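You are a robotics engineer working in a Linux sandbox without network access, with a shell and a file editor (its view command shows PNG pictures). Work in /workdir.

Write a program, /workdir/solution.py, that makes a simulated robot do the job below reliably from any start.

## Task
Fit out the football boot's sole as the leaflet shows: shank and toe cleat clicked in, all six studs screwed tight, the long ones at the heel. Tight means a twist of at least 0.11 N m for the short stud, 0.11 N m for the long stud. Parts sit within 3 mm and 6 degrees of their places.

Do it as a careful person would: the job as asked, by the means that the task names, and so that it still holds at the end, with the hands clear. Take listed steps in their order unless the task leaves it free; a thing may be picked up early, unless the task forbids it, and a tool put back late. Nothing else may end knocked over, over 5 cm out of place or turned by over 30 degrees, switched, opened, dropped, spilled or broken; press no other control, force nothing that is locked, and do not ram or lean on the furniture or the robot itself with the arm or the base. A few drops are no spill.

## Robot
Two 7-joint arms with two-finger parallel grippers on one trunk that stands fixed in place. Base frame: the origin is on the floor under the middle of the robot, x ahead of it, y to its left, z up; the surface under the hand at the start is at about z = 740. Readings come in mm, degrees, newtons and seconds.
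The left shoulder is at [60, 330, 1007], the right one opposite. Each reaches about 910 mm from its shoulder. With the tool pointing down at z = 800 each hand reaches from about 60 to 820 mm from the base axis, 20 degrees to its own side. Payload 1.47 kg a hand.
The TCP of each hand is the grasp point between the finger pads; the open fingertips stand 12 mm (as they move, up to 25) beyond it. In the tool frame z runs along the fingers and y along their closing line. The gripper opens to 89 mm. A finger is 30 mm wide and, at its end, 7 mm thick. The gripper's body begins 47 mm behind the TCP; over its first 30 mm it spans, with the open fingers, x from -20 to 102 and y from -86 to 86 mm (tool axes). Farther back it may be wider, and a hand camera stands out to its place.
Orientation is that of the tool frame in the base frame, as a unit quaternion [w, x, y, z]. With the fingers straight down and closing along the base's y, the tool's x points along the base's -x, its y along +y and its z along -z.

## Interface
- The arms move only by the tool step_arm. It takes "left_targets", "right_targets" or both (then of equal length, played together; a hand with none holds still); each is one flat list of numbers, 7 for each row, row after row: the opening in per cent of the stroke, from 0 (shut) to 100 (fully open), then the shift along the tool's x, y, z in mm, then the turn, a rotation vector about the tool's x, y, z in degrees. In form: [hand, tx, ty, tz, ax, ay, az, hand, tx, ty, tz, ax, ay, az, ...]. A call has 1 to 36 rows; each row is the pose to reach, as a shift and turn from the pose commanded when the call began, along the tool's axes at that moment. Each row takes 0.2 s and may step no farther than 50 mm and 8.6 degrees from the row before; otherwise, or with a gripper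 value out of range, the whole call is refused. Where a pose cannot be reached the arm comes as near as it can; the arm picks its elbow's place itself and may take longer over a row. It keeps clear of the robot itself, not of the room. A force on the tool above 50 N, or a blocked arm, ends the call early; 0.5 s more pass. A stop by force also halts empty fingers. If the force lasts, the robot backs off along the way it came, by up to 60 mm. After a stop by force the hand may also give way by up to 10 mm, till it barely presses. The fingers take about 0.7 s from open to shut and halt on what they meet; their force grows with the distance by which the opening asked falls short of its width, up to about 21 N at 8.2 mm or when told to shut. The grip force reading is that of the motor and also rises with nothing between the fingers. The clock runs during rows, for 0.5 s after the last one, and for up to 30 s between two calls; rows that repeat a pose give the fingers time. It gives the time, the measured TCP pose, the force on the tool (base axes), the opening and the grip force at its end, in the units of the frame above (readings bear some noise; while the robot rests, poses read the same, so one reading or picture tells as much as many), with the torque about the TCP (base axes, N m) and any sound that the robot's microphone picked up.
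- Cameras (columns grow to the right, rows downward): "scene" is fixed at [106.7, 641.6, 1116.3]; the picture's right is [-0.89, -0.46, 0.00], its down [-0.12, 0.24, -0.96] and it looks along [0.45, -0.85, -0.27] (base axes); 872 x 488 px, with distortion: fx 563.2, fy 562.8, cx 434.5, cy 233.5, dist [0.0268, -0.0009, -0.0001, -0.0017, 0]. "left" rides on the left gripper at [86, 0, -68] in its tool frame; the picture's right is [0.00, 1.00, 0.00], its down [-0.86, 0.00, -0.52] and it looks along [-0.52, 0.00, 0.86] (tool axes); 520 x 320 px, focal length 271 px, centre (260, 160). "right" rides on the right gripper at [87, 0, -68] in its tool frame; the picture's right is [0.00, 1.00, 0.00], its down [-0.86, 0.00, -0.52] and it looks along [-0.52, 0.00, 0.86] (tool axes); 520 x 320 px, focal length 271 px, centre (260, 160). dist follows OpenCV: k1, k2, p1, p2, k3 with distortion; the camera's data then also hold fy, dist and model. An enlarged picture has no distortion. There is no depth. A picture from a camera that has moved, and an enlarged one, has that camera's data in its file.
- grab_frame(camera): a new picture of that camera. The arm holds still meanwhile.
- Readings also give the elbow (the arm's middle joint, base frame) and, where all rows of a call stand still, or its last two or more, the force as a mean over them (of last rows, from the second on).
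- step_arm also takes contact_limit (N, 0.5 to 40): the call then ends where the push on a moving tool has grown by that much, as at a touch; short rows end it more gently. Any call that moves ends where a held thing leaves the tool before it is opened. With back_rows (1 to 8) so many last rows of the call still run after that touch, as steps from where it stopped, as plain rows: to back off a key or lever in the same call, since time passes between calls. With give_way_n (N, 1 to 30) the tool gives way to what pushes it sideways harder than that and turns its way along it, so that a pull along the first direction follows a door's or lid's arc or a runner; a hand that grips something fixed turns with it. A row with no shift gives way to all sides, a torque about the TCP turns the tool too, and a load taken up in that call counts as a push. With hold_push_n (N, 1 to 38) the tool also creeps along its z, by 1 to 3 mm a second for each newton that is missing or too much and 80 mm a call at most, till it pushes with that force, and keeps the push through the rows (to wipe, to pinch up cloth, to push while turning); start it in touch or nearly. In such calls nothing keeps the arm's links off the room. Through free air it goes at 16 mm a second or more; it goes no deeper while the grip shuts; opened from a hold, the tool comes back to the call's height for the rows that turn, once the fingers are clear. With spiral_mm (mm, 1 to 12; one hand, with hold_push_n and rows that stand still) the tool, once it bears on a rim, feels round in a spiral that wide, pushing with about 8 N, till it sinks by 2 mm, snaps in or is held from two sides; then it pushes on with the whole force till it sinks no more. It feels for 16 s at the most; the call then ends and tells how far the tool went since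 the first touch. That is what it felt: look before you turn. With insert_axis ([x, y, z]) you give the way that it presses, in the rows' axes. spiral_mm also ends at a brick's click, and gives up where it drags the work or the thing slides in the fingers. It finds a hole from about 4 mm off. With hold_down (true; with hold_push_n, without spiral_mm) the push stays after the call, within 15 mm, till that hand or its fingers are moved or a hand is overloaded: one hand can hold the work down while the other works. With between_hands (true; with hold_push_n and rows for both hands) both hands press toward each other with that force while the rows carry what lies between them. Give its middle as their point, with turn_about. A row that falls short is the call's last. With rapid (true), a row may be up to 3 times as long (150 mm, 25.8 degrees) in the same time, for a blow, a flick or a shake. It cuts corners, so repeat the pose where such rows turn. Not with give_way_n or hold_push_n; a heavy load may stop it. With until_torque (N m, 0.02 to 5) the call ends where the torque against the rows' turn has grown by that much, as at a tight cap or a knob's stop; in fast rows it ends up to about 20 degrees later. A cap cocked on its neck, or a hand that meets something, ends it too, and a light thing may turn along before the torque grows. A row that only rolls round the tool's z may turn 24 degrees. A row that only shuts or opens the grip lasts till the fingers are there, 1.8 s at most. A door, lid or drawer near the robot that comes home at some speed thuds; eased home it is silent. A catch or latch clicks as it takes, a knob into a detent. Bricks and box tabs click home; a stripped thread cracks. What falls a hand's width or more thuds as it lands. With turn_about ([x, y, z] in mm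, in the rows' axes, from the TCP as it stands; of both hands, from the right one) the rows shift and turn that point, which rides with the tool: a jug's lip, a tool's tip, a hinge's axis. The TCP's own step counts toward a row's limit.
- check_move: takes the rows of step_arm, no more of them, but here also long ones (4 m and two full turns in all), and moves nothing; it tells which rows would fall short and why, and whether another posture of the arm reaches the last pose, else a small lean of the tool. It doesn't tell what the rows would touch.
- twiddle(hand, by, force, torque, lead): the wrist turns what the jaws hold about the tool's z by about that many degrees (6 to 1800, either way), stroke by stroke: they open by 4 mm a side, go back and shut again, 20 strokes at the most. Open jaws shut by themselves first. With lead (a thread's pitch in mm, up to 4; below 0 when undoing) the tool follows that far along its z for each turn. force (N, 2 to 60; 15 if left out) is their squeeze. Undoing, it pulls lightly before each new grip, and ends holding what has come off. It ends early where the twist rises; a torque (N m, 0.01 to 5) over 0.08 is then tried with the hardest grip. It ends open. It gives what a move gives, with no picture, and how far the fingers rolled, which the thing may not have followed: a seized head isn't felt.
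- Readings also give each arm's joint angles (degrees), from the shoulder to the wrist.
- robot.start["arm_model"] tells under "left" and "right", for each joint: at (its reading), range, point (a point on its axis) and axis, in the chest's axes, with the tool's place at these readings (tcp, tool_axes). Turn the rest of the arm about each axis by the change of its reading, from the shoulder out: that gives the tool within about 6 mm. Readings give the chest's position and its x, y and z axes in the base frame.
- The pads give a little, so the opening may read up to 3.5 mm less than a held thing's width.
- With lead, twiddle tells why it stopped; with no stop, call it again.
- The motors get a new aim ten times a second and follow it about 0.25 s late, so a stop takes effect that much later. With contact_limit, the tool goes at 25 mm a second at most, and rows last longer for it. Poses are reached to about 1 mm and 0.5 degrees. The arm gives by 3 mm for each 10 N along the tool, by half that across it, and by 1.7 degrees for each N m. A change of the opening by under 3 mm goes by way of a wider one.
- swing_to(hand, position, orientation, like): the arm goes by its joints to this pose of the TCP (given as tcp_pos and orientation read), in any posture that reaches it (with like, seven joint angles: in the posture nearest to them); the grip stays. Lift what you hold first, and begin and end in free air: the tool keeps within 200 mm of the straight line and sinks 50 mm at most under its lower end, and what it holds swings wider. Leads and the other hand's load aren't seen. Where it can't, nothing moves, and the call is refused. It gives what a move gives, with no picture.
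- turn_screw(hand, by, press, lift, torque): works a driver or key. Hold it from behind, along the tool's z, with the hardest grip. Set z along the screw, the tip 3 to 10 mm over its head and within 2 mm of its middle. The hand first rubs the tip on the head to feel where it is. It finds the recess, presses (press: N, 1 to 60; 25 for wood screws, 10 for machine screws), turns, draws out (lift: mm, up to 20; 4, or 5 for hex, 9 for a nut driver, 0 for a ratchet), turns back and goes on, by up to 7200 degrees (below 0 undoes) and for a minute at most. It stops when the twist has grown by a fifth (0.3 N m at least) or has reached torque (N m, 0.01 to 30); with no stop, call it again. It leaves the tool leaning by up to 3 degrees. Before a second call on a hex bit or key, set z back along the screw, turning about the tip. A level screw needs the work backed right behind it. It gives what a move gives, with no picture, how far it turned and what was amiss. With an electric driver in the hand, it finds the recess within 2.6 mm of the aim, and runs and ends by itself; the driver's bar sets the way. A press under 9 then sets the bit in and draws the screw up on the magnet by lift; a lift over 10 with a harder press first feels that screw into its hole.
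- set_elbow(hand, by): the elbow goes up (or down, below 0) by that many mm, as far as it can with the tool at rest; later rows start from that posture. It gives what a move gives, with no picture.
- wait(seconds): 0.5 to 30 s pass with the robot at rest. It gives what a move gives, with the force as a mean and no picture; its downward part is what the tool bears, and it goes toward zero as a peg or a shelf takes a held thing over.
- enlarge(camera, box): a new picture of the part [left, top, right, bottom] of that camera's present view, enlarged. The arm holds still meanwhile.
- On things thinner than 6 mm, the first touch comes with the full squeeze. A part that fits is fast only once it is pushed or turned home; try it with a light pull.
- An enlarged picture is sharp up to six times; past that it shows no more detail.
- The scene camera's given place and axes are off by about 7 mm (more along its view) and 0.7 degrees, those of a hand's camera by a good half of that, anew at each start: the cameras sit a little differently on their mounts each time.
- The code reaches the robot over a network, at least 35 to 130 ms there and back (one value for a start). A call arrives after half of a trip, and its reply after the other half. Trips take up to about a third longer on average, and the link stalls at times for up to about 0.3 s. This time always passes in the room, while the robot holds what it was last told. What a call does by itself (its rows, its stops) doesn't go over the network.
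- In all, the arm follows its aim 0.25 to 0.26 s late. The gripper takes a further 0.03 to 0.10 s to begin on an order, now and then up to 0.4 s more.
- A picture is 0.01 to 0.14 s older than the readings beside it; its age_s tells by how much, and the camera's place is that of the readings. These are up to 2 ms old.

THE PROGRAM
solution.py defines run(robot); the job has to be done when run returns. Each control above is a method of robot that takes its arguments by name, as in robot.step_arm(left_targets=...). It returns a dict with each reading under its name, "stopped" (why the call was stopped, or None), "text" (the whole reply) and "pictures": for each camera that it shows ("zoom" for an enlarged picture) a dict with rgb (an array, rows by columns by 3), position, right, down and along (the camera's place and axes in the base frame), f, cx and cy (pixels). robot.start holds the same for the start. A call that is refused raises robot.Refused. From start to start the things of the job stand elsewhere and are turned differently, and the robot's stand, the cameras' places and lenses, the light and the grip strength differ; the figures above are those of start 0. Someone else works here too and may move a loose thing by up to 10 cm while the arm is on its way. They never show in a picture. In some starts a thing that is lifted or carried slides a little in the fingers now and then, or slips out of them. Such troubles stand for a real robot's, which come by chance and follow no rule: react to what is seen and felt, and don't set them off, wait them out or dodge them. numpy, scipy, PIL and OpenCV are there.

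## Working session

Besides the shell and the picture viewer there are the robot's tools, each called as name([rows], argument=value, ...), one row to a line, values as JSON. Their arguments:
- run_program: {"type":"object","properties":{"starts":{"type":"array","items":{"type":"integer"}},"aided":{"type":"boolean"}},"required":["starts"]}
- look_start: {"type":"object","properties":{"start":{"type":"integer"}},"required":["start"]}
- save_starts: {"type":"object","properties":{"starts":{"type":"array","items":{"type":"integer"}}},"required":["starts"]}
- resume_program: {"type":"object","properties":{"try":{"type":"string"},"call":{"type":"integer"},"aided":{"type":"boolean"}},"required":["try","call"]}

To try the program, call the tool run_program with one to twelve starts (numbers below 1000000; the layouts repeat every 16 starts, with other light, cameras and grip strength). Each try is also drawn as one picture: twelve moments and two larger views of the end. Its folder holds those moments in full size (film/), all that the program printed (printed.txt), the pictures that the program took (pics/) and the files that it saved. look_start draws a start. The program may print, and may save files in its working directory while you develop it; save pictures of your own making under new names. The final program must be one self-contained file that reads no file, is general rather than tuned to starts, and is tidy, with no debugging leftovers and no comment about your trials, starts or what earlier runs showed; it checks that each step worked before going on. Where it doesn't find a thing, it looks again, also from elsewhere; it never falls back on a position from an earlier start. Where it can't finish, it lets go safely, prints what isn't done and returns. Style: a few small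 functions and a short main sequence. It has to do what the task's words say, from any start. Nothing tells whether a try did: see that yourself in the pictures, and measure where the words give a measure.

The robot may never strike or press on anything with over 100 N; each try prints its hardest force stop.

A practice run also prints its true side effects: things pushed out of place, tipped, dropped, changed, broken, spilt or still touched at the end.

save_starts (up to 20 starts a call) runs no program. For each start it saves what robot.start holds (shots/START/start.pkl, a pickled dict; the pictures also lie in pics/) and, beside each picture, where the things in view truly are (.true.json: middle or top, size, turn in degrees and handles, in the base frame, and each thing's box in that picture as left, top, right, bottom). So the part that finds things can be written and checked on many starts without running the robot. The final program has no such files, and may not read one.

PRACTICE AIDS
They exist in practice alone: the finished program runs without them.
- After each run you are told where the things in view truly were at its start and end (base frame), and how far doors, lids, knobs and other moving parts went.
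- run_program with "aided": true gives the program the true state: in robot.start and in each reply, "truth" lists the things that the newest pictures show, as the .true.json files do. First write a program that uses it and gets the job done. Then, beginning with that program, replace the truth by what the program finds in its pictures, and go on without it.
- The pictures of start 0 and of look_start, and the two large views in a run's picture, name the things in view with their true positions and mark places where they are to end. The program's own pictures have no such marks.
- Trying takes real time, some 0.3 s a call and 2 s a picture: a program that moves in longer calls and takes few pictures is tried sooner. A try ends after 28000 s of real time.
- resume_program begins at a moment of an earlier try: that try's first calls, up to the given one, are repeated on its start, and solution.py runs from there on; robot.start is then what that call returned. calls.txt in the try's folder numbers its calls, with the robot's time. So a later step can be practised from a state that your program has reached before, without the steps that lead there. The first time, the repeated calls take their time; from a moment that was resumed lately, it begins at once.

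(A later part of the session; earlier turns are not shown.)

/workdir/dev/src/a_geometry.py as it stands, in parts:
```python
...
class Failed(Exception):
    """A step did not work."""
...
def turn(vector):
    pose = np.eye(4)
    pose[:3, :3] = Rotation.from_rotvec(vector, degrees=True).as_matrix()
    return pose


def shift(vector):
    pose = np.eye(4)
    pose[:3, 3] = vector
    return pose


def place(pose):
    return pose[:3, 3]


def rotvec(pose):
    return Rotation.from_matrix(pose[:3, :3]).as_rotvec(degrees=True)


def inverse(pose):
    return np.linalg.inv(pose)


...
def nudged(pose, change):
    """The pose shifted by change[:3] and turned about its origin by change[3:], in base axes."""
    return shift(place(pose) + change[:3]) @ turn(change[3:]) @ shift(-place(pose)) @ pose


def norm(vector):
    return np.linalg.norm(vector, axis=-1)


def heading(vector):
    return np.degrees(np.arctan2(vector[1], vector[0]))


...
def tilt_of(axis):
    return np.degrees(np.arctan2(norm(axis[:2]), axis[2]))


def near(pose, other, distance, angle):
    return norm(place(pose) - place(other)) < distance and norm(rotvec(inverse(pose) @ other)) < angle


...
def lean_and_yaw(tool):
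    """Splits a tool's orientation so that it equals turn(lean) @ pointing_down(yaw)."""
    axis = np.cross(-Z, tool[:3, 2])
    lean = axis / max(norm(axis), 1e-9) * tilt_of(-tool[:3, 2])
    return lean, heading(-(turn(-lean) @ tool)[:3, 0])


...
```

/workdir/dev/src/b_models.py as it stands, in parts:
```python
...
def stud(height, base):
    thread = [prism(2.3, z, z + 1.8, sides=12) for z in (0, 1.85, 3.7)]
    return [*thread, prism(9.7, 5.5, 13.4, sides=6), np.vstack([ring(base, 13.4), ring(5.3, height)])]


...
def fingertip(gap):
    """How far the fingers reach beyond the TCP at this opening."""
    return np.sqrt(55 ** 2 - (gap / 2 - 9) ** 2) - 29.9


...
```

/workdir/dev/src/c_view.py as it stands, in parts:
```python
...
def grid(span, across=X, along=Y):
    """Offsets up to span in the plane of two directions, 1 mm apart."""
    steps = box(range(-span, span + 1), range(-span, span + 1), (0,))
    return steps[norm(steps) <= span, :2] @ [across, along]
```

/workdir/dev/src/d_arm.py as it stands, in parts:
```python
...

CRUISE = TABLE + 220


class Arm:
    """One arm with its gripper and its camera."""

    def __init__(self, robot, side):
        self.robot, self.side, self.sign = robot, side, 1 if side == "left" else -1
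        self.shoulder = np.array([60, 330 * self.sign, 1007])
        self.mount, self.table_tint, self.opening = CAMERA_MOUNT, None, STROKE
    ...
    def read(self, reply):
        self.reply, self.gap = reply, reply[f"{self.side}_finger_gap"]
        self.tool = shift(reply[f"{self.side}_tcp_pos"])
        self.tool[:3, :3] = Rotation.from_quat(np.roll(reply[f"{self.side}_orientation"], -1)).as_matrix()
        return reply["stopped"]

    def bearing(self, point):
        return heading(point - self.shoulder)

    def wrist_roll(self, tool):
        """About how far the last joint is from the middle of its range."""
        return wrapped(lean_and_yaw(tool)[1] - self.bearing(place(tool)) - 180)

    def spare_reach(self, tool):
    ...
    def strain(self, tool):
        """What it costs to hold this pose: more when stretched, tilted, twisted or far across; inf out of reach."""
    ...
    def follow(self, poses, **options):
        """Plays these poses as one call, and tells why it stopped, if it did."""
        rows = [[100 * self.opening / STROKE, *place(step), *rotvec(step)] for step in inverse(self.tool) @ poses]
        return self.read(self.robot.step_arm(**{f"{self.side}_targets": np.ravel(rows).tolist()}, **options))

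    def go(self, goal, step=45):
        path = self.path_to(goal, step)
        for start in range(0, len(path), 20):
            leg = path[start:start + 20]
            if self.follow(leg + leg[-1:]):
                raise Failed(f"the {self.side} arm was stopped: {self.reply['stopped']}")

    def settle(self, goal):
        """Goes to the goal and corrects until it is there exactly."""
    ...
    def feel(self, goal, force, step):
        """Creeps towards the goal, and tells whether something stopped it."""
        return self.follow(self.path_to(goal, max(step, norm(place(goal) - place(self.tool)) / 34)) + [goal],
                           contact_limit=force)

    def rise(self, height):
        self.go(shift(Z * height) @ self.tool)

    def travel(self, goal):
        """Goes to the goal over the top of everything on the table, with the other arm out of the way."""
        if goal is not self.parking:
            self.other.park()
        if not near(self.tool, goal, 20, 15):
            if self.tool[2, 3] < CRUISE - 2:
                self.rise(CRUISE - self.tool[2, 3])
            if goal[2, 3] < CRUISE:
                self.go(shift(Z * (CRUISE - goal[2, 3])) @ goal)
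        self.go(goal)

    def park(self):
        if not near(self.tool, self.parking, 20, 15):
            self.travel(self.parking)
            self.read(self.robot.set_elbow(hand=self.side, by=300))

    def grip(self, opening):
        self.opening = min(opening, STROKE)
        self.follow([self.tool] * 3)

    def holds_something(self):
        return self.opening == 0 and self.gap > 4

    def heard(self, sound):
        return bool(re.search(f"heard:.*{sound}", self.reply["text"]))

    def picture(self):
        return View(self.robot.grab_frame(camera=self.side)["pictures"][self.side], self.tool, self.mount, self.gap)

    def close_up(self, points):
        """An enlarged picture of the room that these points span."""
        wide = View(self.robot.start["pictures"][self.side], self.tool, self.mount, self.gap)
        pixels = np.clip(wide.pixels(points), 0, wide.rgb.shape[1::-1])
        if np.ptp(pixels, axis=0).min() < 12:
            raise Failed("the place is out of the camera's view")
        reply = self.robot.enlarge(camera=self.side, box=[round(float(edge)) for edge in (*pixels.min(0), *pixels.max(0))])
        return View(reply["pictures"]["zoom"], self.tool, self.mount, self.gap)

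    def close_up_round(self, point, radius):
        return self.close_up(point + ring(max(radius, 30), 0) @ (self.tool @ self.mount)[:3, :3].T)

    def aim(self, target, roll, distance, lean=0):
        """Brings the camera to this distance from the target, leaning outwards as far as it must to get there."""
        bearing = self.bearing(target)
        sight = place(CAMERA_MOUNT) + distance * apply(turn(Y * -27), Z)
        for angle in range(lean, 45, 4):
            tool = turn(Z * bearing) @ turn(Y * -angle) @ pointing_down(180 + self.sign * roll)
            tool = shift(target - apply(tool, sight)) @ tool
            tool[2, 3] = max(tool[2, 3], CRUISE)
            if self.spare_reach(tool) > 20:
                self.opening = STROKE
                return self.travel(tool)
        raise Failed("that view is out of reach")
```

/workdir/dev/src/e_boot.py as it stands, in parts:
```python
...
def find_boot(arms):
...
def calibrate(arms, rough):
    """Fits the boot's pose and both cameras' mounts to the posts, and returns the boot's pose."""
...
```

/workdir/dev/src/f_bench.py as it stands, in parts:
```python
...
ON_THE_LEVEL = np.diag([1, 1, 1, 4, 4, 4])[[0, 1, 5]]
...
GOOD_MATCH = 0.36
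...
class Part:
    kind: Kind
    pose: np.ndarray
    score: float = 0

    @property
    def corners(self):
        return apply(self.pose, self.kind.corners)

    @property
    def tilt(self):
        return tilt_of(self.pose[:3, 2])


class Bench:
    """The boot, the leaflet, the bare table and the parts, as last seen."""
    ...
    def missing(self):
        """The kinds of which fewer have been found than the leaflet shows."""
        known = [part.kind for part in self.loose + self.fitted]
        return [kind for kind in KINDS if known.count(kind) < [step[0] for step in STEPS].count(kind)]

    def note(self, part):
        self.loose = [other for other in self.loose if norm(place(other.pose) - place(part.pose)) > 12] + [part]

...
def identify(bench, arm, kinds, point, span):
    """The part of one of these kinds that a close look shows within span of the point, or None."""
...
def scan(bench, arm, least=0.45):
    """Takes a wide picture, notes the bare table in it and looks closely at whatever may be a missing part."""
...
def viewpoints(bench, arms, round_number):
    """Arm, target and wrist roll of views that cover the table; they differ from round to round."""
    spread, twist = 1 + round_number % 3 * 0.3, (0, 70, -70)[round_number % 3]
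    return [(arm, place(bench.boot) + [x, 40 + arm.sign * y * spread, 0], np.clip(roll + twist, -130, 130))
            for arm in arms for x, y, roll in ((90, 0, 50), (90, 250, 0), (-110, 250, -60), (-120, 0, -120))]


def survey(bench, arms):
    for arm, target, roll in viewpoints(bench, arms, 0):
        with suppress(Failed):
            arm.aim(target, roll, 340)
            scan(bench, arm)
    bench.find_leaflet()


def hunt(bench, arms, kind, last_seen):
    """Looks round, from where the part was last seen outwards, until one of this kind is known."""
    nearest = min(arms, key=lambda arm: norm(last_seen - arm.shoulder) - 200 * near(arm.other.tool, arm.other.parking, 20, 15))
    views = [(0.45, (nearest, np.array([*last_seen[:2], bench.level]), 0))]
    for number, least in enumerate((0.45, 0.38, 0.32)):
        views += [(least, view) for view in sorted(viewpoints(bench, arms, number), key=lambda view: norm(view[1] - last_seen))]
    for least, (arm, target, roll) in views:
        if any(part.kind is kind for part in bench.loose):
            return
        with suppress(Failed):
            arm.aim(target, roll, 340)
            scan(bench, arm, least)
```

```bash
cd /workdir/dev; python3 - <<'E'
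p='src/d_arm.py'; s=open(p).read()
s=s.replace('''        return reply["stopped"]

    def bearing''','''        return reply["stopped"]

    def call(self, control, **arguments):
        try:
            return getattr(self.robot, control)(**arguments)
        except self.robot.Refused as refusal:
            raise Failed(f"{control} was refused: {refusal}") from refusal

    def bearing''')
s=s.replace('self.robot.step_arm(**{','self.call("step_arm", **{')
s=s.replace('self.robot.set_elbow(hand=','self.call("set_elbow", hand=')
s=s.replace('self.robot.grab_frame(camera=','self.call("grab_frame", camera=')
s=s.replace('self.robot.enlarge(camera=','self.call("enlarge", camera=')
s=s.replace('''    def rise(self, height):
        self.go(shift(Z * height) @ self.tool)

    def travel(self, goal):
        """Goes to the goal over the top of everything on the table, with the other arm out of the way."""
        if goal is not self.parking:
            self.other.park()
        if not near(self.tool, goal, 20, 15):
            if self.tool[2, 3] < CRUISE - 2:
                self.rise(CRUISE - self.tool[2, 3])
            if goal[2, 3] < CRUISE:
                self.go(shift(Z * (CRUISE - goal[2, 3])) @ goal)
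        self.go(goal)

    def park(self):
        if not near(self.tool, self.parking, 20, 15):
            self.travel(self.parking)
''','''    def travel(self, goal, opening):
        """Goes to the goal over the top of everything on the table, with the other arm out of the way."""
        if goal is not self.parking:
            self.other.park()
        far = not near(self.tool, goal, 20, 15)
        if far and self.tool[2, 3] < CRUISE - 2:
            self.go(backed(self.tool, CRUISE - self.tool[2, 3]))
        self.opening = min(opening, STROKE)
        if far and goal[2, 3] < CRUISE:
            self.go(backed(goal, CRUISE - goal[2, 3]))
        self.go(goal)

    def park(self):
        if not near(self.tool, self.parking, 20, 15):
            self.travel(self.parking, self.opening)
''')
s=s.replace('''                self.opening = STROKE
                return self.travel(tool)
''','''                return self.travel(tool, STROKE)
''')
s=s.replace('''CRUISE = TABLE + 220

''','''CRUISE = TABLE + 220


def backed(tool, height):
    """The tool's pose raised by this height, without a shift along the line on which the fingers shut."""
    way = Z - tool[2, 1] * tool[:3, 1]
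    return shift(way * height / way[2]) @ tool

''')
open(p,'w').write(s)

p='src/f_bench.py'; s=open(p).read()
a=s.index('def hunt(')
s=s[:a]+'''def hunt(bench, arms, kind, last_seen):
    """Looks round, from where a part was last seen outwards, until one of this kind is known."""
    below = np.array([*last_seen[:2], bench.level])
    views = [(0.45, (min(arms, key=lambda arm: norm(below - arm.shoulder) - 200 * arm.other.parked), below, 0))]
    for number, least in enumerate((0.45, 0.38, 0.32)):
        views += [(least, view) for view in sorted(viewpoints(bench, arms, number), key=lambda view: norm(view[1] - below))]
    for least, (arm, target, roll) in views:
        with suppress(Failed):
            arm.aim(target, roll, 340)
            scan(bench, arm, least)
        if bench.loose_ones(kind):
            return
    raise Failed(f"no {kind.name} was found")

'''
s=s.replace('''    def note(self, part):
''','''    def loose_ones(self, kind):
        return [part for part in self.loose if part.kind is kind]

    def note(self, part):
''')
open(p,'w').write(s)

p='src/d_arm.py'; s=open(p).read()
s=s.replace('''    def park(self):
        if not near(self.tool, self.parking, 20, 15):
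''','''    @property
    def parked(self):
        return near(self.tool, self.parking, 20, 15)

    def park(self):
        if not self.parked:
''')
open(p,'w').write(s)
E
cat > src/h_hands.py <<'E'

# ---------------------------------------------------------------- handling the parts

HOVER = 60


def plan(bench, arms, kind, goal):
    """The cheapest move that brings a part of this kind to the goal, or else nearer to that."""
    for planner in (direct_move, relay_move):
        moves = list(filter(None, (planner(bench, arms, part, goal) for part in bench.loose_ones(kind))))
        if moves:
            return min(moves, key=lambda move: move.cost)
    bench.loose = [part for part in bench.loose if part.kind is not kind]
    raise Failed(f"the fingers cannot get at the {kind.name}")


def look_for(bench, arm, kind, pose):
    """Notes how the part that should be about at this pose lies now."""
    part = identify(bench, arm, [kind], place(pose), 15)
    if not part:
        raise Failed(f"the {kind.name} is not where it was expected")
    bench.note(part)
    return part


def approach(bench, arms, kind, goal):
    """Brings a hand over a part, and returns a move that rests on a fresh look from there."""
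    move = plan(bench, arms, kind, goal)
    for _ in range(4):
        move.arm.travel(backed(move.grasp, HOVER), move.opening)
        bench.loose.remove(move.part)
        part = look_for(bench, move.arm, kind, move.part.pose)
        move = plan(bench, arms, kind, goal)
        if move.part is part and near(move.arm.tool, backed(move.grasp, HOVER), 20, 15):
            return move
    raise Failed(f"the looks at the {kind.name} disagree")


def pick_up(bench, move):
    arm = move.arm
    arm.travel(backed(move.grasp, HOVER), move.opening)
    arm.settle(backed(move.grasp, 24))
    bench.loose.remove(move.part)
    if not arm.feel(move.grasp, 4, 3):
        arm.settle(move.grasp)
        arm.grip(0)
        if abs(arm.gap - move.width) < 3.5:
            return arm.go(backed(arm.tool, HOVER), 15)
        arm.grip(move.opening)
    bench.failed_grasps.append(move.grasp)
    raise Failed(f"the fingers missed the {move.part.kind.name}")


def pose_in_hand(arm, kind, held):
    """How the part sits in the fingers now: it may have slid or tipped between the pads."""
    if not arm.holds_something():
        raise Failed(f"the {kind.name} slipped out")
    pose, (x, y, z) = arm.tool @ held, arm.tool[:3, :3].T
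    view = arm.close_up_round(place(pose), kind.radius + 12)
    poses = [nudged(pose, np.r_[z * depth, y * pitch]) for depth in (-3, 0, 3, 6, 9) for pitch in range(-24, 25, 8)]
    freedoms = np.array([np.r_[x, 0, 0, 0], np.r_[z, 0, 0, 0], np.r_[0, 0, 0, 4 * y]])
    score, seen = best_fit(kind.solid, poses, view, np.arange(-12, 13)[:, None] * x, freedoms)
    return inverse(arm.tool) @ seen if score > GOOD_MATCH and not near(seen, pose, 1.5, 3) else held


def lower(move, target):
    """Carries the part to the target and lowers it until it bears; tells by how much it stays too high."""
    arm, kind = move.arm, move.part.kind
    arm.travel(shift(Z * 22) @ target @ inverse(move.held), 0)
    tool = target @ inverse(pose_in_hand(arm, kind, move.held))
    arm.settle(shift(Z * 11) @ tool)
    arm.feel(shift(Z * -4) @ tool, 6 if target is move.target else 3, 1)
    return arm.tool[2, 3] - tool[2, 3]


def let_go(arm):
    arm.grip(arm.gap + 5)
    arm.go(backed(arm.tool, HOVER), 15)


def on_the_sole(arm, kind, pose):
    """The part that a close look shows at this pose, or None."""
    view = arm.close_up_round(place(pose), kind.radius + 10)
    poses = [pose @ turn(Z * yaw) for yaw in (range(0, 60, 8) if kind.screws else (-4, 0, 4))]
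    score, seen = best_fit(kind.solid, poses, view, grid(6), ON_THE_LEVEL)
    if score > GOOD_MATCH and norm(place(seen) - place(pose)) < 1.6:
        return Part(kind, shift(place(pose) - place(seen)) @ seen, score)


def deliver(bench, move, goal):
    """Carries out a move with the part in the hand, and returns the part if it is then at the goal."""
    arm, kind = move.arm, move.part.kind
    height = lower(move, move.target)
    if norm(place(move.target) - place(goal)) > 1:
        let_go(arm)
        look_for(bench, arm, kind, move.target)
        return None
    if height > (3.2 if kind.screws else 1.5) or kind.clicks and not arm.heard("snap"):
        arm.follow([arm.tool] * 3, hold_push_n=10, spiral_mm=4, insert_axis=(-arm.tool[2, :3]).tolist())
    let_go(arm)
    part = on_the_sole(arm, kind, goal)
    if not part:
        raise Failed(f"the {kind.name} did not go in")
    return part


def fit(bench, arms, kind, goal):
    """Brings a part of this kind to the goal on the sole, looking and trying anew after a mishap."""
    last_seen = place(goal) if kind in bench.missing() else None
    for _ in range(12):
        if last_seen is not None:
            hunt(bench, arms, kind, last_seen)
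        try:
            last_seen, move = None, approach(bench, arms, kind, goal)
            pick_up(bench, move)
            part = deliver(bench, move, goal)
            if part:
                return part
        except Failed as trouble:
            print(f"Trying again: {trouble}.")
            arm = arms[arms[0].parked]
            last_seen = place(arm.tool)
            if arm.holds_something():
                lower(move, move.part.pose)
                let_go(arm)
    raise Failed(f"the {kind.name} could not be fitted")


def tighten(arms, stud, home):
    """Screws a stud that has taken its thread down until it twice withstands the torque."""
    def grasp_on(pose):
        return pose @ turn(Y * 180) @ shift(Z * (0.7 - fingertip(17)))

    grasps_round = [(arm, grasp_on(stud.pose @ turn(Z * yaw))) for arm in arms for yaw in range(0, 360, 60)]
    arm, tool = min(grasps_round, key=lambda grasp: grasp[0].strain(grasp[1]) + 3 * grasp[0].parked)
    arm.travel(backed(tool, HOVER), 26)
    stops = 0
    for by in (1080, 720, 720, 360, 360, 360, 360):
        arm.settle(tool)
        stopped = arm.read(arm.call("twiddle", hand=arm.side, by=by, lead=PITCH, torque=TIGHT))
        stops, arm.opening = stops + 1 if stopped and "rose to the torque" in stopped else 0, arm.gap
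        if stops == 2:
            break
        tool = grasp_on(shift(place(home) + Z * 1.5) @ turn(Z * lean_and_yaw(arm.tool)[1]))
    arm.go(backed(arm.tool, HOVER), 15)
    part = on_the_sole(arm, stud.kind, home)
    if stops < 2 or not part:
        raise Failed(f"the {stud.kind.name} did not come tight")
    return part


def do_step(bench, arms, kind, spot, yaw):
    home = bench.boot @ shift(spot + Z * kind.grip_height) @ turn(Z * yaw)
    part = fit(bench, arms, kind, shift(Z * (STUD_SET - STUD_HOME) * kind.screws) @ home)
    bench.fitted.append(tighten(arms, part, home) if kind.screws else part)


def run(robot):
    arms = left, right = Arm(robot, "left"), Arm(robot, "right")
    left.other, right.other = right, left
    to_do = list(STEPS)
    try:
        bench = Bench(calibrate(arms, find_boot(arms)))
        survey(bench, arms)
        while to_do:
            do_step(bench, arms, *to_do[0])
            to_do.pop(0)
    except Failed as trouble:
        print(f"Stopped, as {trouble}. Not done: {', '.join(kind.name for kind, *_ in to_do)}.")
    for arm in arms:
        with suppress(Failed):
            arm.park()
E
cat > dev_suffix.py <<'E'


# ======== dev only
import pickle, time, json, traceback, os
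np.set_printoptions(precision=1, suppress=True, linewidth=200)
LOG = open('log.txt', 'w'); ST = dict(n=0, truth=[], clock=0, pic=None, t0=time.time(), views={})
def L(*a): print(f"[{ST['n']} {ST['clock']:.0f}s]", *a, file=LOG, flush=True)
def pp(p): return f"{place(p)} y{heading(p[:3,0]):.0f} t{tilt_of(p[:3,2]):.0f}"
def tr(kind, point):
    T = [t for t in ST['truth'] if kind.name in t['name']]
    if not T: return ''
    t = min(T, key=lambda t: norm(np.array(t['centre']) - point))
    return f"| true {t['centre']} y{t['yaw']:.0f} t{t['tilt']:.0f}"
_call = Arm.call
def call(self, control, **k):
    ST['n'] += 1
    try: r = _call(self, control, **k)
    except Failed as e: L('REFUSED', str(e)[:300]); raise
    ST['clock'] = r.get('clock', ST['clock'])
    if r.get('pictures'): ST['truth'] = r.get('truth', [])
    extra = [l[:230] for l in r['text'].split('\n') if control not in ('enlarge', 'grab_frame', 'set_elbow') and not l.startswith(('left_', 'right_', 'clock', 'chest', 'left joints', 'right joints', 'stops so'))]
    if extra: L('   ', self.side, control, {a: b for a, b in k.items() if 'targets' not in a and a != 'insert_axis'}, r[self.side + '_tcp_pos'], 'F', r[self.side + '_force'], 'gap', r[self.side + '_finger_gap'], extra)
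    return r
Arm.call = call
_cu = Arm.close_up
def keep(v, arm):
    v.n = ST['n']; ST['pic'] = v
    cv2.imwrite(f'v{v.n}.png', v.rgb[..., ::-1])
    pickle.dump(dict(f=v.focal, cx=v.centre[0], cy=v.centre[1], tool=v.tool, mount=v.mount, gap=arm.gap, side=arm.side, truth=ST['truth'], tint=arm.table_tint), open(f'v{v.n}.pkl', 'wb'))
    return v
Arm.close_up = lambda self, points: keep(_cu(self, points), self)
_pic = Arm.picture
Arm.picture = lambda self: keep(_pic(self), self)
_bf = best_fit
def best_fit(*a):
    r = _bf(*a); ST.setdefault('fits', []).append(r); return r
def wrap(name, after):
    f = globals()[name]
    def g(*a, **k):
        ST['fits'] = []; t = time.process_time()
        try: r = f(*a, **k)
        except Failed as e: L(name, 'FAILED:', e); raise
        try: after(r, time.process_time() - t, *a, **k)
        except Exception: traceback.print_exc(file=LOG)
        return r
    globals()[name] = g
def rec(tag, **k): pickle.dump(k, open(f"{tag}{ST['n']}.pkl", 'wb'))
def a_cal(r, t, arms, rough): L('boot', pp(r), [(place(inverse(CAMERA_MOUNT) @ a.mount), rotvec(inverse(CAMERA_MOUNT) @ a.mount)) for a in arms]); rec('boot', boot=r)
def a_id(r, t, bench, arm, kinds, point, span):
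    L('  identify', [k.name for k in kinds] if not r else '', point, f'-> {r.kind.name} {r.score:.2f} {pp(r.pose)} {tr(r.kind, place(r.pose))}' if r else f"-> none best {max([f[0] for f in ST['fits']] or [0]):.2f} {tr(kinds[0], point)}", f'{t:.0f}s')
    rec('id', kinds=[k.name for k in kinds], point=point, span=span, found=r and (r.kind.name, r.pose, r.score))
def a_plan(m, t, bench, arms, kind, goal):
    tl = m.target @ inverse(m.held); h = place(m.held)
    L(f'  plan {kind.name} at {pp(m.part.pose)} {m.arm.side} cost {m.cost:.1f} tilt {tilt_of(-m.grasp[:3,2]):.0f}->{tilt_of(-tl[:3,2]):.0f} roll {m.arm.wrist_roll(m.grasp):.0f}->{m.arm.wrist_roll(tl):.0f} side {-h[0]:.0f} depth {fingertip(m.width)-h[2]:.1f} w {m.width:.1f}/{m.opening:.0f} to {pp(m.target)} {t:.0f}s')
def a_hand(r, t, arm, kind, held):
    s, seen = ST['fits'][-1]; d = inverse(arm.tool) @ seen
    L(f"  in hand {kind.name} score {s:.2f} slide {place(d) - place(held)} pitch {rotvec(d @ inverse(held))[1]:.1f} gap {arm.gap} used {r is not held} expected {pp(arm.tool @ held)} {tr(kind, place(seen))}")
    rec('hand', kind=kind.name, held=held, seen=d)
def a_sole(r, t, arm, kind, pose):
    s, seen = ST['fits'][-1]
    L(f"  on sole {kind.name} {bool(r)} score {s:.2f} off {place(seen) - place(pose)} yaw {rotvec(seen @ inverse(pose))[2]:.1f} {tr(kind, place(seen))}"); rec('sole', kind=kind.name, pose=pose, seen=seen)
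def a_survey(r, t, bench, arms):
    L('survey missing', [k.name for k in bench.missing()], 'leaflet', bool(bench.leaflet)); cv2.imwrite('bare.png', bench.bare.astype(np.uint8) * 255)
wrap('calibrate', a_cal); wrap('identify', a_id); wrap('plan', a_plan); wrap('pose_in_hand', a_hand); wrap('on_the_sole', a_sole); wrap('survey', a_survey)
wrap('lower', lambda r, t, move, target: L(f'  lowered, high by {r:.1f} xy off {(place(move.arm.tool @ move.held) - place(target))[:2]}'))
wrap('pick_up', lambda r, t, bench, move: L(f'  picked gap {move.arm.gap} of {move.width:.1f}'))
wrap('hunt', lambda r, t, *a: L('  hunt ok'))
wrap('do_step', lambda r, t, bench, arms, kind, spot, yaw: L('DONE', kind.name, f"real {time.time() - ST['t0']:.0f}"))
E
cat > build.sh <<'E'
#!/bin/bash
# build.sh [dev [extra.py]]
cd /workdir/dev
python3 - "$@" <<'P'
import glob,sys
s='\n\n\n'.join(open(f).read().strip('\n') for f in sorted(glob.glob('src/*.py')))+'\n'
if len(sys.argv)>1: s+=open('dev_suffix.py').read()
for f in sys.argv[2:]: s+=open(f).read()
open('../solution.py','w').write(s); compile(s,'solution','exec'); print(len(s.split('\n')),'lines')
P
E
chmod +x build.sh; ./build.sh dev; python3 -m pyflakes ../solution.py 2>&1 | head
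```

```text
1174 lines
python3.13: No module named pyflakes
```

```bash
cd /workdir/dev; python3 - <<'E'
p='src/h_hands.py'; s=open(p).read()
s=s.replace("arm = arms[arms[0].parked]","arm = min(arms, key=lambda arm: arm.parked)")
s=s.replace("(1080, 720, 720, 360, 360, 360, 360)","[1080] + [450] * 6")
open(p,'w').write(s)
E
./build.sh dev
```

```text
1174 lines
```

run_program(starts=[0,1,2,8], aided=true)

```text
start 0: the program ran to its end; ended at 622 s after 416 calls; force stops 0; side effects: none; picture: runs/010_start0/film.png
truly, at the start (base frame, mm): forefoot rail middle [761.0, 55.0, 744.0], turned 154.0 degrees; forefoot rail middle [522.0, 222.0, 744.0], turned 22.0 degrees; heel bridge middle [501.0, 135.0, 744.0], turned -116.0 degrees; arch shank middle [697.0, 108.0, 746.0], turned 98.0 degrees; toe cleat middle [585.0, 101.0, 747.0], turned 21.0 degrees; short stud middle [405.0, -94.0, 750.0], turned 161.0 degrees; short stud middle [427.0, -332.0, 750.0], turned -177.0 degrees; short stud middle [655.0, -237.0, 750.0], turned 120.0 degrees; short stud middle [589.0, -325.0, 760.0], turned -39.0 degrees; long stud middle [505.0, -322.0, 752.0], turned 131.0 degrees; long stud middle [585.0, -418.0, 752.0], turned -113.0 degrees
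truly, at the end (base frame, mm): forefoot rail middle [761.0, 55.0, 744.0], turned 154.0 degrees; forefoot rail middle [522.0, 222.0, 744.0], turned 22.0 degrees; heel bridge middle [501.0, 135.0, 744.0], turned -116.0 degrees; arch shank middle [697.0, 108.0, 746.0], turned 98.0 degrees; toe cleat middle [585.0, 101.0, 747.0], turned 21.0 degrees; short stud middle [405.0, -94.0, 750.0], turned 161.0 degrees; short stud middle [427.0, -332.0, 750.0], turned -177.0 degrees; short stud middle [589.0, -325.0, 760.0], turned -39.0 degrees; long stud middle [505.0, -322.0, 752.0], turned 131.0 degrees; long stud middle [585.0, -418.0, 752.0], turned -113.0 degrees
Trying again: the shank is not where it was expected.
Trying again: the shank is not where it was expected.
Trying again: the shank is not where it was expected.
Trying again: the shank is not where it was expected.
Trying again: the shank is not where it was expected.
Trying again: the shank is not where it was expected.
Trying again: the shank is not where it was expected.
Trying again: the shank is not where it was expected.
Trying again: the shank is not where it was expected.
Trying again: the shank is not where it was expected.
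Trying again: the shank is not where it was expected.
Trying again: the shank is not where it was expected.
Stopped, as the shank could not be fitted. Not done: shank, toe cleat, forefoot rail, forefoot rail, heel bridge, short stud, short stud, short stud, short stud, long stud, long stud.

start 1: the program ran to its end; ended at 354 s after 241 calls; force stops 0; side effects: none; picture: runs/010_start1/film.png
truly, at the start (base frame, mm): forefoot rail middle [326.0, 132.0, 744.0], turned -169.0 degrees; forefoot rail middle [290.0, 255.0, 744.0], turned -179.0 degrees; heel bridge middle [396.0, 296.0, 744.0], turned -124.0 degrees; arch shank middle [587.0, 207.0, 746.0], turned -2.0 degrees; toe cleat middle [566.0, 137.0, 747.0], turned -133.0 degrees; short stud middle [287.0, -102.0, 750.0], turned 133.0 degrees; short stud middle [323.0, -242.0, 750.0], turned -142.0 degrees; short stud middle [538.0, -112.0, 750.0], turned -160.0 degrees; short stud middle [439.0, -175.0, 760.0], turned -39.0 degrees; long stud middle [242.0, -116.0, 752.0], turned 154.0 degrees; long stud middle [565.0, -201.0, 752.0], turned 112.0 degrees
truly, at the end (base frame, mm): forefoot rail middle [326.0, 132.0, 744.0], turned -169.0 degrees; forefoot rail middle [290.0, 255.0, 744.0], turned -179.0 degrees; heel bridge middle [396.0, 296.0, 744.0], turned -124.0 degrees; arch shank middle [587.0, 207.0, 746.0], turned -2.0 degrees; toe cleat middle [566.0, 137.0, 747.0], turned -133.0 degrees; short stud middle [287.0, -102.0, 750.0], turned 133.0 degrees; short stud middle [323.0, -242.0, 750.0], turned -142.0 degrees; short stud middle [538.0, -112.0, 750.0], turned -160.0 degrees; short stud middle [439.0, -175.0, 760.0], turned -39.0 degrees; long stud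 middle [242.0, -116.0, 752.0], turned 154.0 degrees; long stud middle [565.0, -201.0, 752.0], turned 112.0 degrees
Trying again: the shank is not where it was expected.
Trying again: the shank is not where it was expected.
Trying again: the shank is not where it was expected.
Trying again: the shank is not where it was expected.
Trying again: the shank is not where it was expected.
Trying again: the shank is not where it was expected.
Trying again: the shank is not where it was expected.
Trying again: the shank is not where it was expected.
Trying again: the shank is not where it was expected.
Trying again: the shank is not where it was expected.
Trying again: the shank is not where it was expected.
Trying again: the shank is not where it was expected.
Stopped, as the shank could not be fitted. Not done: shank, toe cleat, forefoot rail, forefoot rail, heel bridge, short stud, short stud, short stud, short stud, long stud, long stud.

start 2: the program ran to its end; ended at 228 s after 151 calls; force stops 0; side effects: none; picture: runs/010_start2/film.png
truly, at the start (base frame, mm): forefoot rail middle [430.0, 65.0, 744.0], turned -1.0 degrees; forefoot rail middle [462.0, 142.0, 744.0], turned -176.0 degrees; heel bridge middle [527.0, 146.0, 744.0], turned -83.0 degrees; arch shank middle [661.0, 163.0, 746.0], turned 90.0 degrees; toe cleat middle [622.0, 196.0, 747.0], turned 88.0 degrees; short stud middle [541.0, -229.0, 760.0], turned -90.0 degrees; short stud middle [398.0, -298.0, 750.0], turned -163.0 degrees; short stud middle [654.0, -200.0, 750.0], turned 116.0 degrees; short stud middle [589.0, -275.0, 760.0], turned -39.0 degrees; long stud middle [466.0, -255.0, 752.0], turned -87.0 degrees; long stud middle [743.0, -218.0, 752.0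], turned 142.0 degrees
truly, at the end (base frame, mm): forefoot rail middle [430.0, 65.0, 744.0], turned -1.0 degrees; forefoot rail middle [462.0, 142.0, 744.0], turned -176.0 degrees; heel bridge middle [527.0, 146.0, 744.0], turned -83.0 degrees; arch shank middle [661.0, 163.0, 746.0], turned 90.0 degrees; toe cleat middle [622.0, 196.0, 747.0], turned 88.0 degrees; short stud middle [541.0, -229.0, 760.0], turned -90.0 degrees; short stud middle [398.0, -298.0, 750.0], turned -163.0 degrees; short stud middle [654.0, -200.0, 750.0], turned 116.0 degrees; short stud middle [589.0, -275.0, 760.0], turned -39.0 degrees; long stud middle [466.0, -255.0, 752.0], turned -87.0 degrees; long stud middle [743.0, -218.0, 752.0], turned 142.0 degrees; new roughing drum middle [465.0, 680.0, 758.0], turned -90.0 degrees
Trying again: the shank is not where it was expected.
Trying again: the shank is not where it was expected.
Trying again: the shank is not where it was expected.
Trying again: the shank is not where it was expected.
Trying again: the shank is not where it was expected.
Trying again: the shank is not where it was expected.
Trying again: the shank is not where it was expected.
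Trying again: the shank is not where it was expected.
Trying again: the shank is not where it was expected.
Trying again: the shank is not where it was expected.
Trying again: the shank is not where it was expected.
Trying again: the shank is not where it was expected.
Stopped, as the shank could not be fitted. Not done: shank, toe cleat, forefoot rail, forefoot rail, heel bridge, short stud, short stud, short stud, short stud, long stud, long stud.

start 8: the program ran to its end; ended at 1528 s after 712 calls; force stops 0; side effects: none; picture: runs/010_start8/film.png
truly, at the start (base frame, mm): forefoot rail middle [557.0, 97.0, 744.0], turned 155.0 degrees; forefoot rail middle [343.0, 40.0, 744.0], turned -129.0 degrees; heel bridge middle [431.0, 303.0, 744.0], turned -70.0 degrees; arch shank middle [552.0, 396.0, 746.0], turned 6.0 degrees; toe cleat middle [536.0, 308.0, 747.0], turned 7.0 degrees; short stud middle [361.0, -115.0, 750.0], turned -141.0 degrees; short stud middle [253.0, -187.0, 750.0], turned 50.0 degrees; short stud middle [537.0, 43.0, 750.0], turned -12.0 degrees; short stud middle [582.0, -111.0, 750.0], turned -74.0 degrees; long stud middle [255.0, -118.0, 752.0], turned -48.0 degrees; long stud middle [597.0, -221.0, 752.0], turned -162.0 degrees; leaflet middle [730.0, 21.0, 873.0], turned -90.0 degrees
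truly, at the end (base frame, mm): forefoot rail middle [467.0, 29.0, 877.0], turned 90.0 degrees; forefoot rail middle [419.0, 29.0, 877.0], turned -90.0 degrees; heel bridge middle [445.0, 136.0, 877.0], turned -1.0 degrees; arch shank middle [445.0, 92.0, 879.0], turned -90.0 degrees; toe cleat middle [441.0, -27.0, 880.0], turned 89.0 degrees; short stud middle [418.0, 53.0, 885.0], turned 161.0 degrees; short stud middle [418.0, 5.0, 885.0], turned -80.0 degrees; short stud middle [264.0, 29.0, 749.0], turned -23.0 degrees; short stud middle [467.0, 5.0, 885.0], turned 161.0 degrees; long stud middle [255.0, -118.0, 752.0], turned -48.0 degrees; long stud middle [597.0, -221.0, 752.0], turned -162.0 degrees
Trying again: the fingers missed the short stud.
Trying again: the left arm fell short.
Trying again: the fingers cannot get at the short stud.
Trying again: the looks at the short stud disagree.
Trying again: the looks at the short stud disagree.
Trying again: the looks at the short stud disagree.
Trying again: the looks at the short stud disagree.
Trying again: the looks at the short stud disagree.
Trying again: the looks at the short stud disagree.
Trying again: the looks at the short stud disagree.
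Trying again: the looks at the short stud disagree.
Trying again: the looks at the short stud disagree.
Stopped, as the short stud could not be fitted. Not done: short stud, long stud, long stud.
```

```bash
cd /workdir; head -32 runs/010_start2/log.txt | cut -c1-260; echo; head -24 runs/010_start0/log.txt | cut -c1-260
```

```text
[27 45s] boot [593.2 -70.7 740.1] y0 t0 [(array([ 0.9, -0.6,  7.6]), array([-0.1,  0.4,  0.1])), (array([ 0.5, -2.5, -4.1]), array([-0.5, -0.1, -0.2]))]
[33 57s]   identify  [632.4 196.5 748.1] -> toe cleat 0.63 [621.6 194.8 744.6] y-3 t180 | true [622.0, 196.0, 747.0] y88 t0 1s
[34 57s]   identify  [527.  173.  748.1] -> heel bridge 0.71 [525.6 145.8 744.6] y97 t0 | true [527.0, 146.0, 744.0] y-83 t0 1s
[35 57s]   identify  [659.3 144.6 748.1] -> shank 0.68 [660.5 162.4 743.6] y91 t180 | true [661.0, 163.0, 746.0] y90 t0 2s
[36 57s]   identify  [ 740.5 -213.5  748.1] -> long stud 0.72 [ 743.2 -219.   749.6] y22 t0 | true [743.0, -218.0, 752.0] y142 t0 1s
[37 57s]   identify  [ 653.6 -196.5  748.1] -> short stud 0.61 [ 653.7 -200.7  749.6] y56 t0 | true [654.0, -200.0, 750.0] y116 t0 1s
[40 65s]   identify  [486.2 142.2 748.1] -> forefoot rail 0.77 [460.4 140.8 744.6] y4 t0 | true [462.0, 142.0, 744.0] y-176 t0 1s
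[43 68s]   identify  [407.7  60.6 748.1] -> forefoot rail 0.79 [430.2  64.5 744.6] y-1 t0 | true [430.0, 65.0, 744.0] y-1 t0 1s
[44 68s]   identify ['short stud', 'long stud'] [835.3 693.7 748.1] -> none best 0.24 | true [654.0, -200.0, 750.0] y116 t0 1s
[47 74s]   identify  [ 470.4 -248.8  748.1] -> long stud 0.73 [ 466.8 -254.6  749.6] y33 t0 | true [466.0, -255.0, 752.0] y-87 t0 1s
[48 74s]   identify  [ 553.5 -228.   748.1] -> short stud 0.65 [ 537.3 -225.8  765.6] y29 t0 | true [541.0, -229.0, 760.0] y-90 t0 2s
[49 74s]   identify ['short stud'] [892.5 -83.6 748.1] -> none best 0.18 | true [654.0, -200.0, 750.0] y116 t0 1s
[50 74s]   identify ['short stud'] [ 602.6 -193.2  748.1] -> none best 0.17 | true [654.0, -200.0, 750.0] y116 t0 1s
[51 74s]   identify  [ 603.4 -275.6  748.1] -> short stud 0.65 [ 584.5 -270.7  765.6] y21 t0 | true [589.0, -275.0, 760.0] y-39 t0 2s
[58 91s]   identify  [ 396.2 -298.7  748.1] -> short stud 0.60 [ 394.8 -299.4  749.6] y17 t0 | true [398.0, -298.0, 750.0] y-163 t0 1s
[62 97s] survey missing [] leaflet True
[62 97s]   plan shank at [660.5 162.4 743.6] y91 t180 left cost 4.7 tilt 0->0 roll 17->-14 side -0 depth 2.0 w 43.9/58 to [413.2 229.3 743.6] y60 t180 1s
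[67 107s]   identify  [660.5 162.4 743.6] -> shank 0.63 [660.7 163.4 748.6] y91 t0 | true [661.0, 163.0, 746.0] y90 t0 1s
[67 107s]   plan shank at [660.7 163.4 748.6] y91 t0 left cost 1.5 tilt 0->0 roll -74->-58 side -0 depth 3.0 w 15.5/30 to [594.9  -7.7 881.6] y90 t0 0s
[71 114s]   identify ['shank'] [660.7 163.4 748.6] -> none best 0.73 | true [661.0, 163.0, 746.0] y90 t0 1s
[75 118s]   identify  [661.8 142.1 748.1] -> shank 0.67 [660.6 163.2 748.6] y91 t0 | true [661.0, 163.0, 746.0] y90 t0 1s
[75 118s]   hunt ok
[75 118s]   plan shank at [660.6 163.2 748.6] y91 t0 left cost 1.5 tilt 0->0 roll -74->-58 side -0 depth 3.0 w 15.5/30 to [594.9  -7.7 881.6] y90 t0 0s
[78 123s]   identify ['shank'] [660.6 163.2 748.6] -> none best 0.73 | true [661.0, 163.0, 746.0] y90 t0 1s
[82 128s]   identify  [662.3 143.4 748.1] -> shank 0.68 [660.5 163.3 748.6] y91 t0 | true [661.0, 163.0, 746.0] y90 t0 1s
[82 128s]   hunt ok
[82 128s]   plan shank at [660.5 163.3 748.6] y91 t0 left cost 1.5 tilt 0->0 roll -74->-58 side -0 depth 3.0 w 15.5/30 to [594.9  -7.7 881.6] y90 t0 0s
[85 133s]   identify ['shank'] [660.5 163.3 748.6] -> none best 0.74 | true [661.0, 163.0, 746.0] y90 t0 1s
[89 138s]   identify  [661.9 143.9 748.1] -> shank 0.69 [660.6 163.4 748.6] y91 t0 | true [661.0, 163.0, 746.0] y90 t0 1s
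[89 138s]   hunt ok
[89 138s]   plan shank at [660.6 163.4 748.6] y91 t0 left cost 1.5 tilt 0->0 roll -74->-58 side -0 depth 3.0 w 15.5/30 to [594.9  -7.7 881.6] y90 t0 0s
[92 143s]   identify ['shank'] [660.6 163.4 748.6] -> none best 0.73 | true [661.0, 163.0, 746.0] y90 t0 1s

[59 106s] boot [ 593.2 -120.7  740.6] y0 t0 [(array([3.5, 3.7, 4. ]), array([-0.8,  0.1,  0. ])), (array([-0.2,  1.9, -6.2]), array([-0.4,  0.4, -0.1]))]
[65 119s]   identify  [784.7  47.3 748.6] -> forefoot rail 0.89 [760.2  55.  745.1] y154 t0 | true [761.0, 55.0, 744.0] y154 t0 1s
[66 119s]   identify  [511.8 159.3 748.6] -> heel bridge 0.76 [499.9 134.1 745.1] y64 t0 | true [501.0, 135.0, 744.0] y-116 t0 1s
[67 119s]   identify  [589.7  87.2 748.6] -> toe cleat 0.61 [583.8 100.6 749.6] y112 t0 | true [585.0, 101.0, 747.0] y21 t0 1s
[68 119s]   identify ['shank', 'short stud', 'long stud'] [696.8  90.4 748.6] -> none best 0.67 | true [697.0, 108.0, 746.0] y98 t0 2s
[69 119s]   identify ['shank', 'short stud', 'long stud'] [695.1 128.4 748.6] -> none best 0.66 | true [697.0, 108.0, 746.0] y98 t0 2s
[70 119s]   identify  [388.2 -97.5 748.6] -> short stud 0.62 [403.8 -95.3 750.1] y41 t0 | true [405.0, -94.0, 750.0] y161 t0 2s
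[71 119s]   identify  [ 653.  -231.3  748.6] -> short stud 0.59 [ 655.3 -237.2  750.1] y1 t0 | true [655.0, -237.0, 750.0] y120 t0 2s
[72 119s]   identify  [ 428.8 -336.6  748.6] -> short stud 0.60 [ 427.2 -334.   750.1] y63 t0 | true [427.0, -332.0, 750.0] y-177 t0 2s
[73 119s]   identify ['shank', 'short stud', 'long stud'] [606.2 -75.  881.6] -> none best 0.71 | true [697.0, 108.0, 746.0] y98 t0 5s
[76 139s]   identify  [551.5 236.  748.6] -> forefoot rail 0.41 [525.2 222.3 745.1] y23 t0 | true [522.0, 222.0, 744.0] y22 t0 1s
[77 139s]   identify ['shank', 'short stud', 'long stud'] [695.3 128.5 748.6] -> none best 0.72 | true [697.0, 108.0, 746.0] y98 t0 2s
[78 139s]   identify ['shank', 'short stud', 'long stud'] [702.   88.3 748.6] -> none best 0.72 | true [697.0, 108.0, 746.0] y98 t0 2s
[81 146s]   identify  [690.9 128.1 748.6] -> shank 0.55 [696.8 109.3 749.1] y98 t0 | true [697.0, 108.0, 746.0] y98 t0 2s
[84 151s]   identify  [ 511.1 -314.8  748.6] -> long stud 0.69 [ 506.5 -320.9  750.1] y10 t0 | true [505.0, -322.0, 752.0] y131 t0 1s
[85 151s]   identify ['short stud', 'long stud'] [ 603.4 -243.3  748.6] -> none best 0.15 | true [589.0, -325.0, 760.0] y-39 t0 3s
[86 151s]   identify  [ 600.3 -340.9  748.6] -> short stud 0.66 [ 585.  -319.6  766.1] y21 t0 | true [589.0, -325.0, 760.0] y-39 t0 4s
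[87 151s]   identify ['long stud'] [ 572.4 -255.8  748.6] -> none best 0.16 | true [505.0, -322.0, 752.0] y131 t0 1s
[94 171s]   identify ['long stud'] [ 338.  -176.3  748.6] -> none best 0.22 | true [505.0, -322.0, 752.0] y131 t0 1s
[95 171s]   identify  [ 576.9 -420.3  748.6] -> long stud 0.68 [ 584.4 -418.7  750.1] y7 t0 | true [585.0, -418.0, 752.0] y-113 t0 1s
[99 178s] survey missing [] leaflet True
[99 178s]   plan shank at [696.8 109.3 749.1] y98 t0 left cost 3.1 tilt 10->10 roll -63->-54 side -0 depth 3.0 w 15.5/30 to [594.8 -57.7 882.1] y90 t0 0s
[104 187s]   identify ['shank'] [696.8 109.3 749.1] -> none best 0.74 | true [697.0, 108.0, 746.0] y98 t0 1s
[108 192s]   identify ['shank'] [700.2  88.3 748.6] -> none best 0.74 | true [697.0, 108.0, 746.0] y98 t0 1s
```

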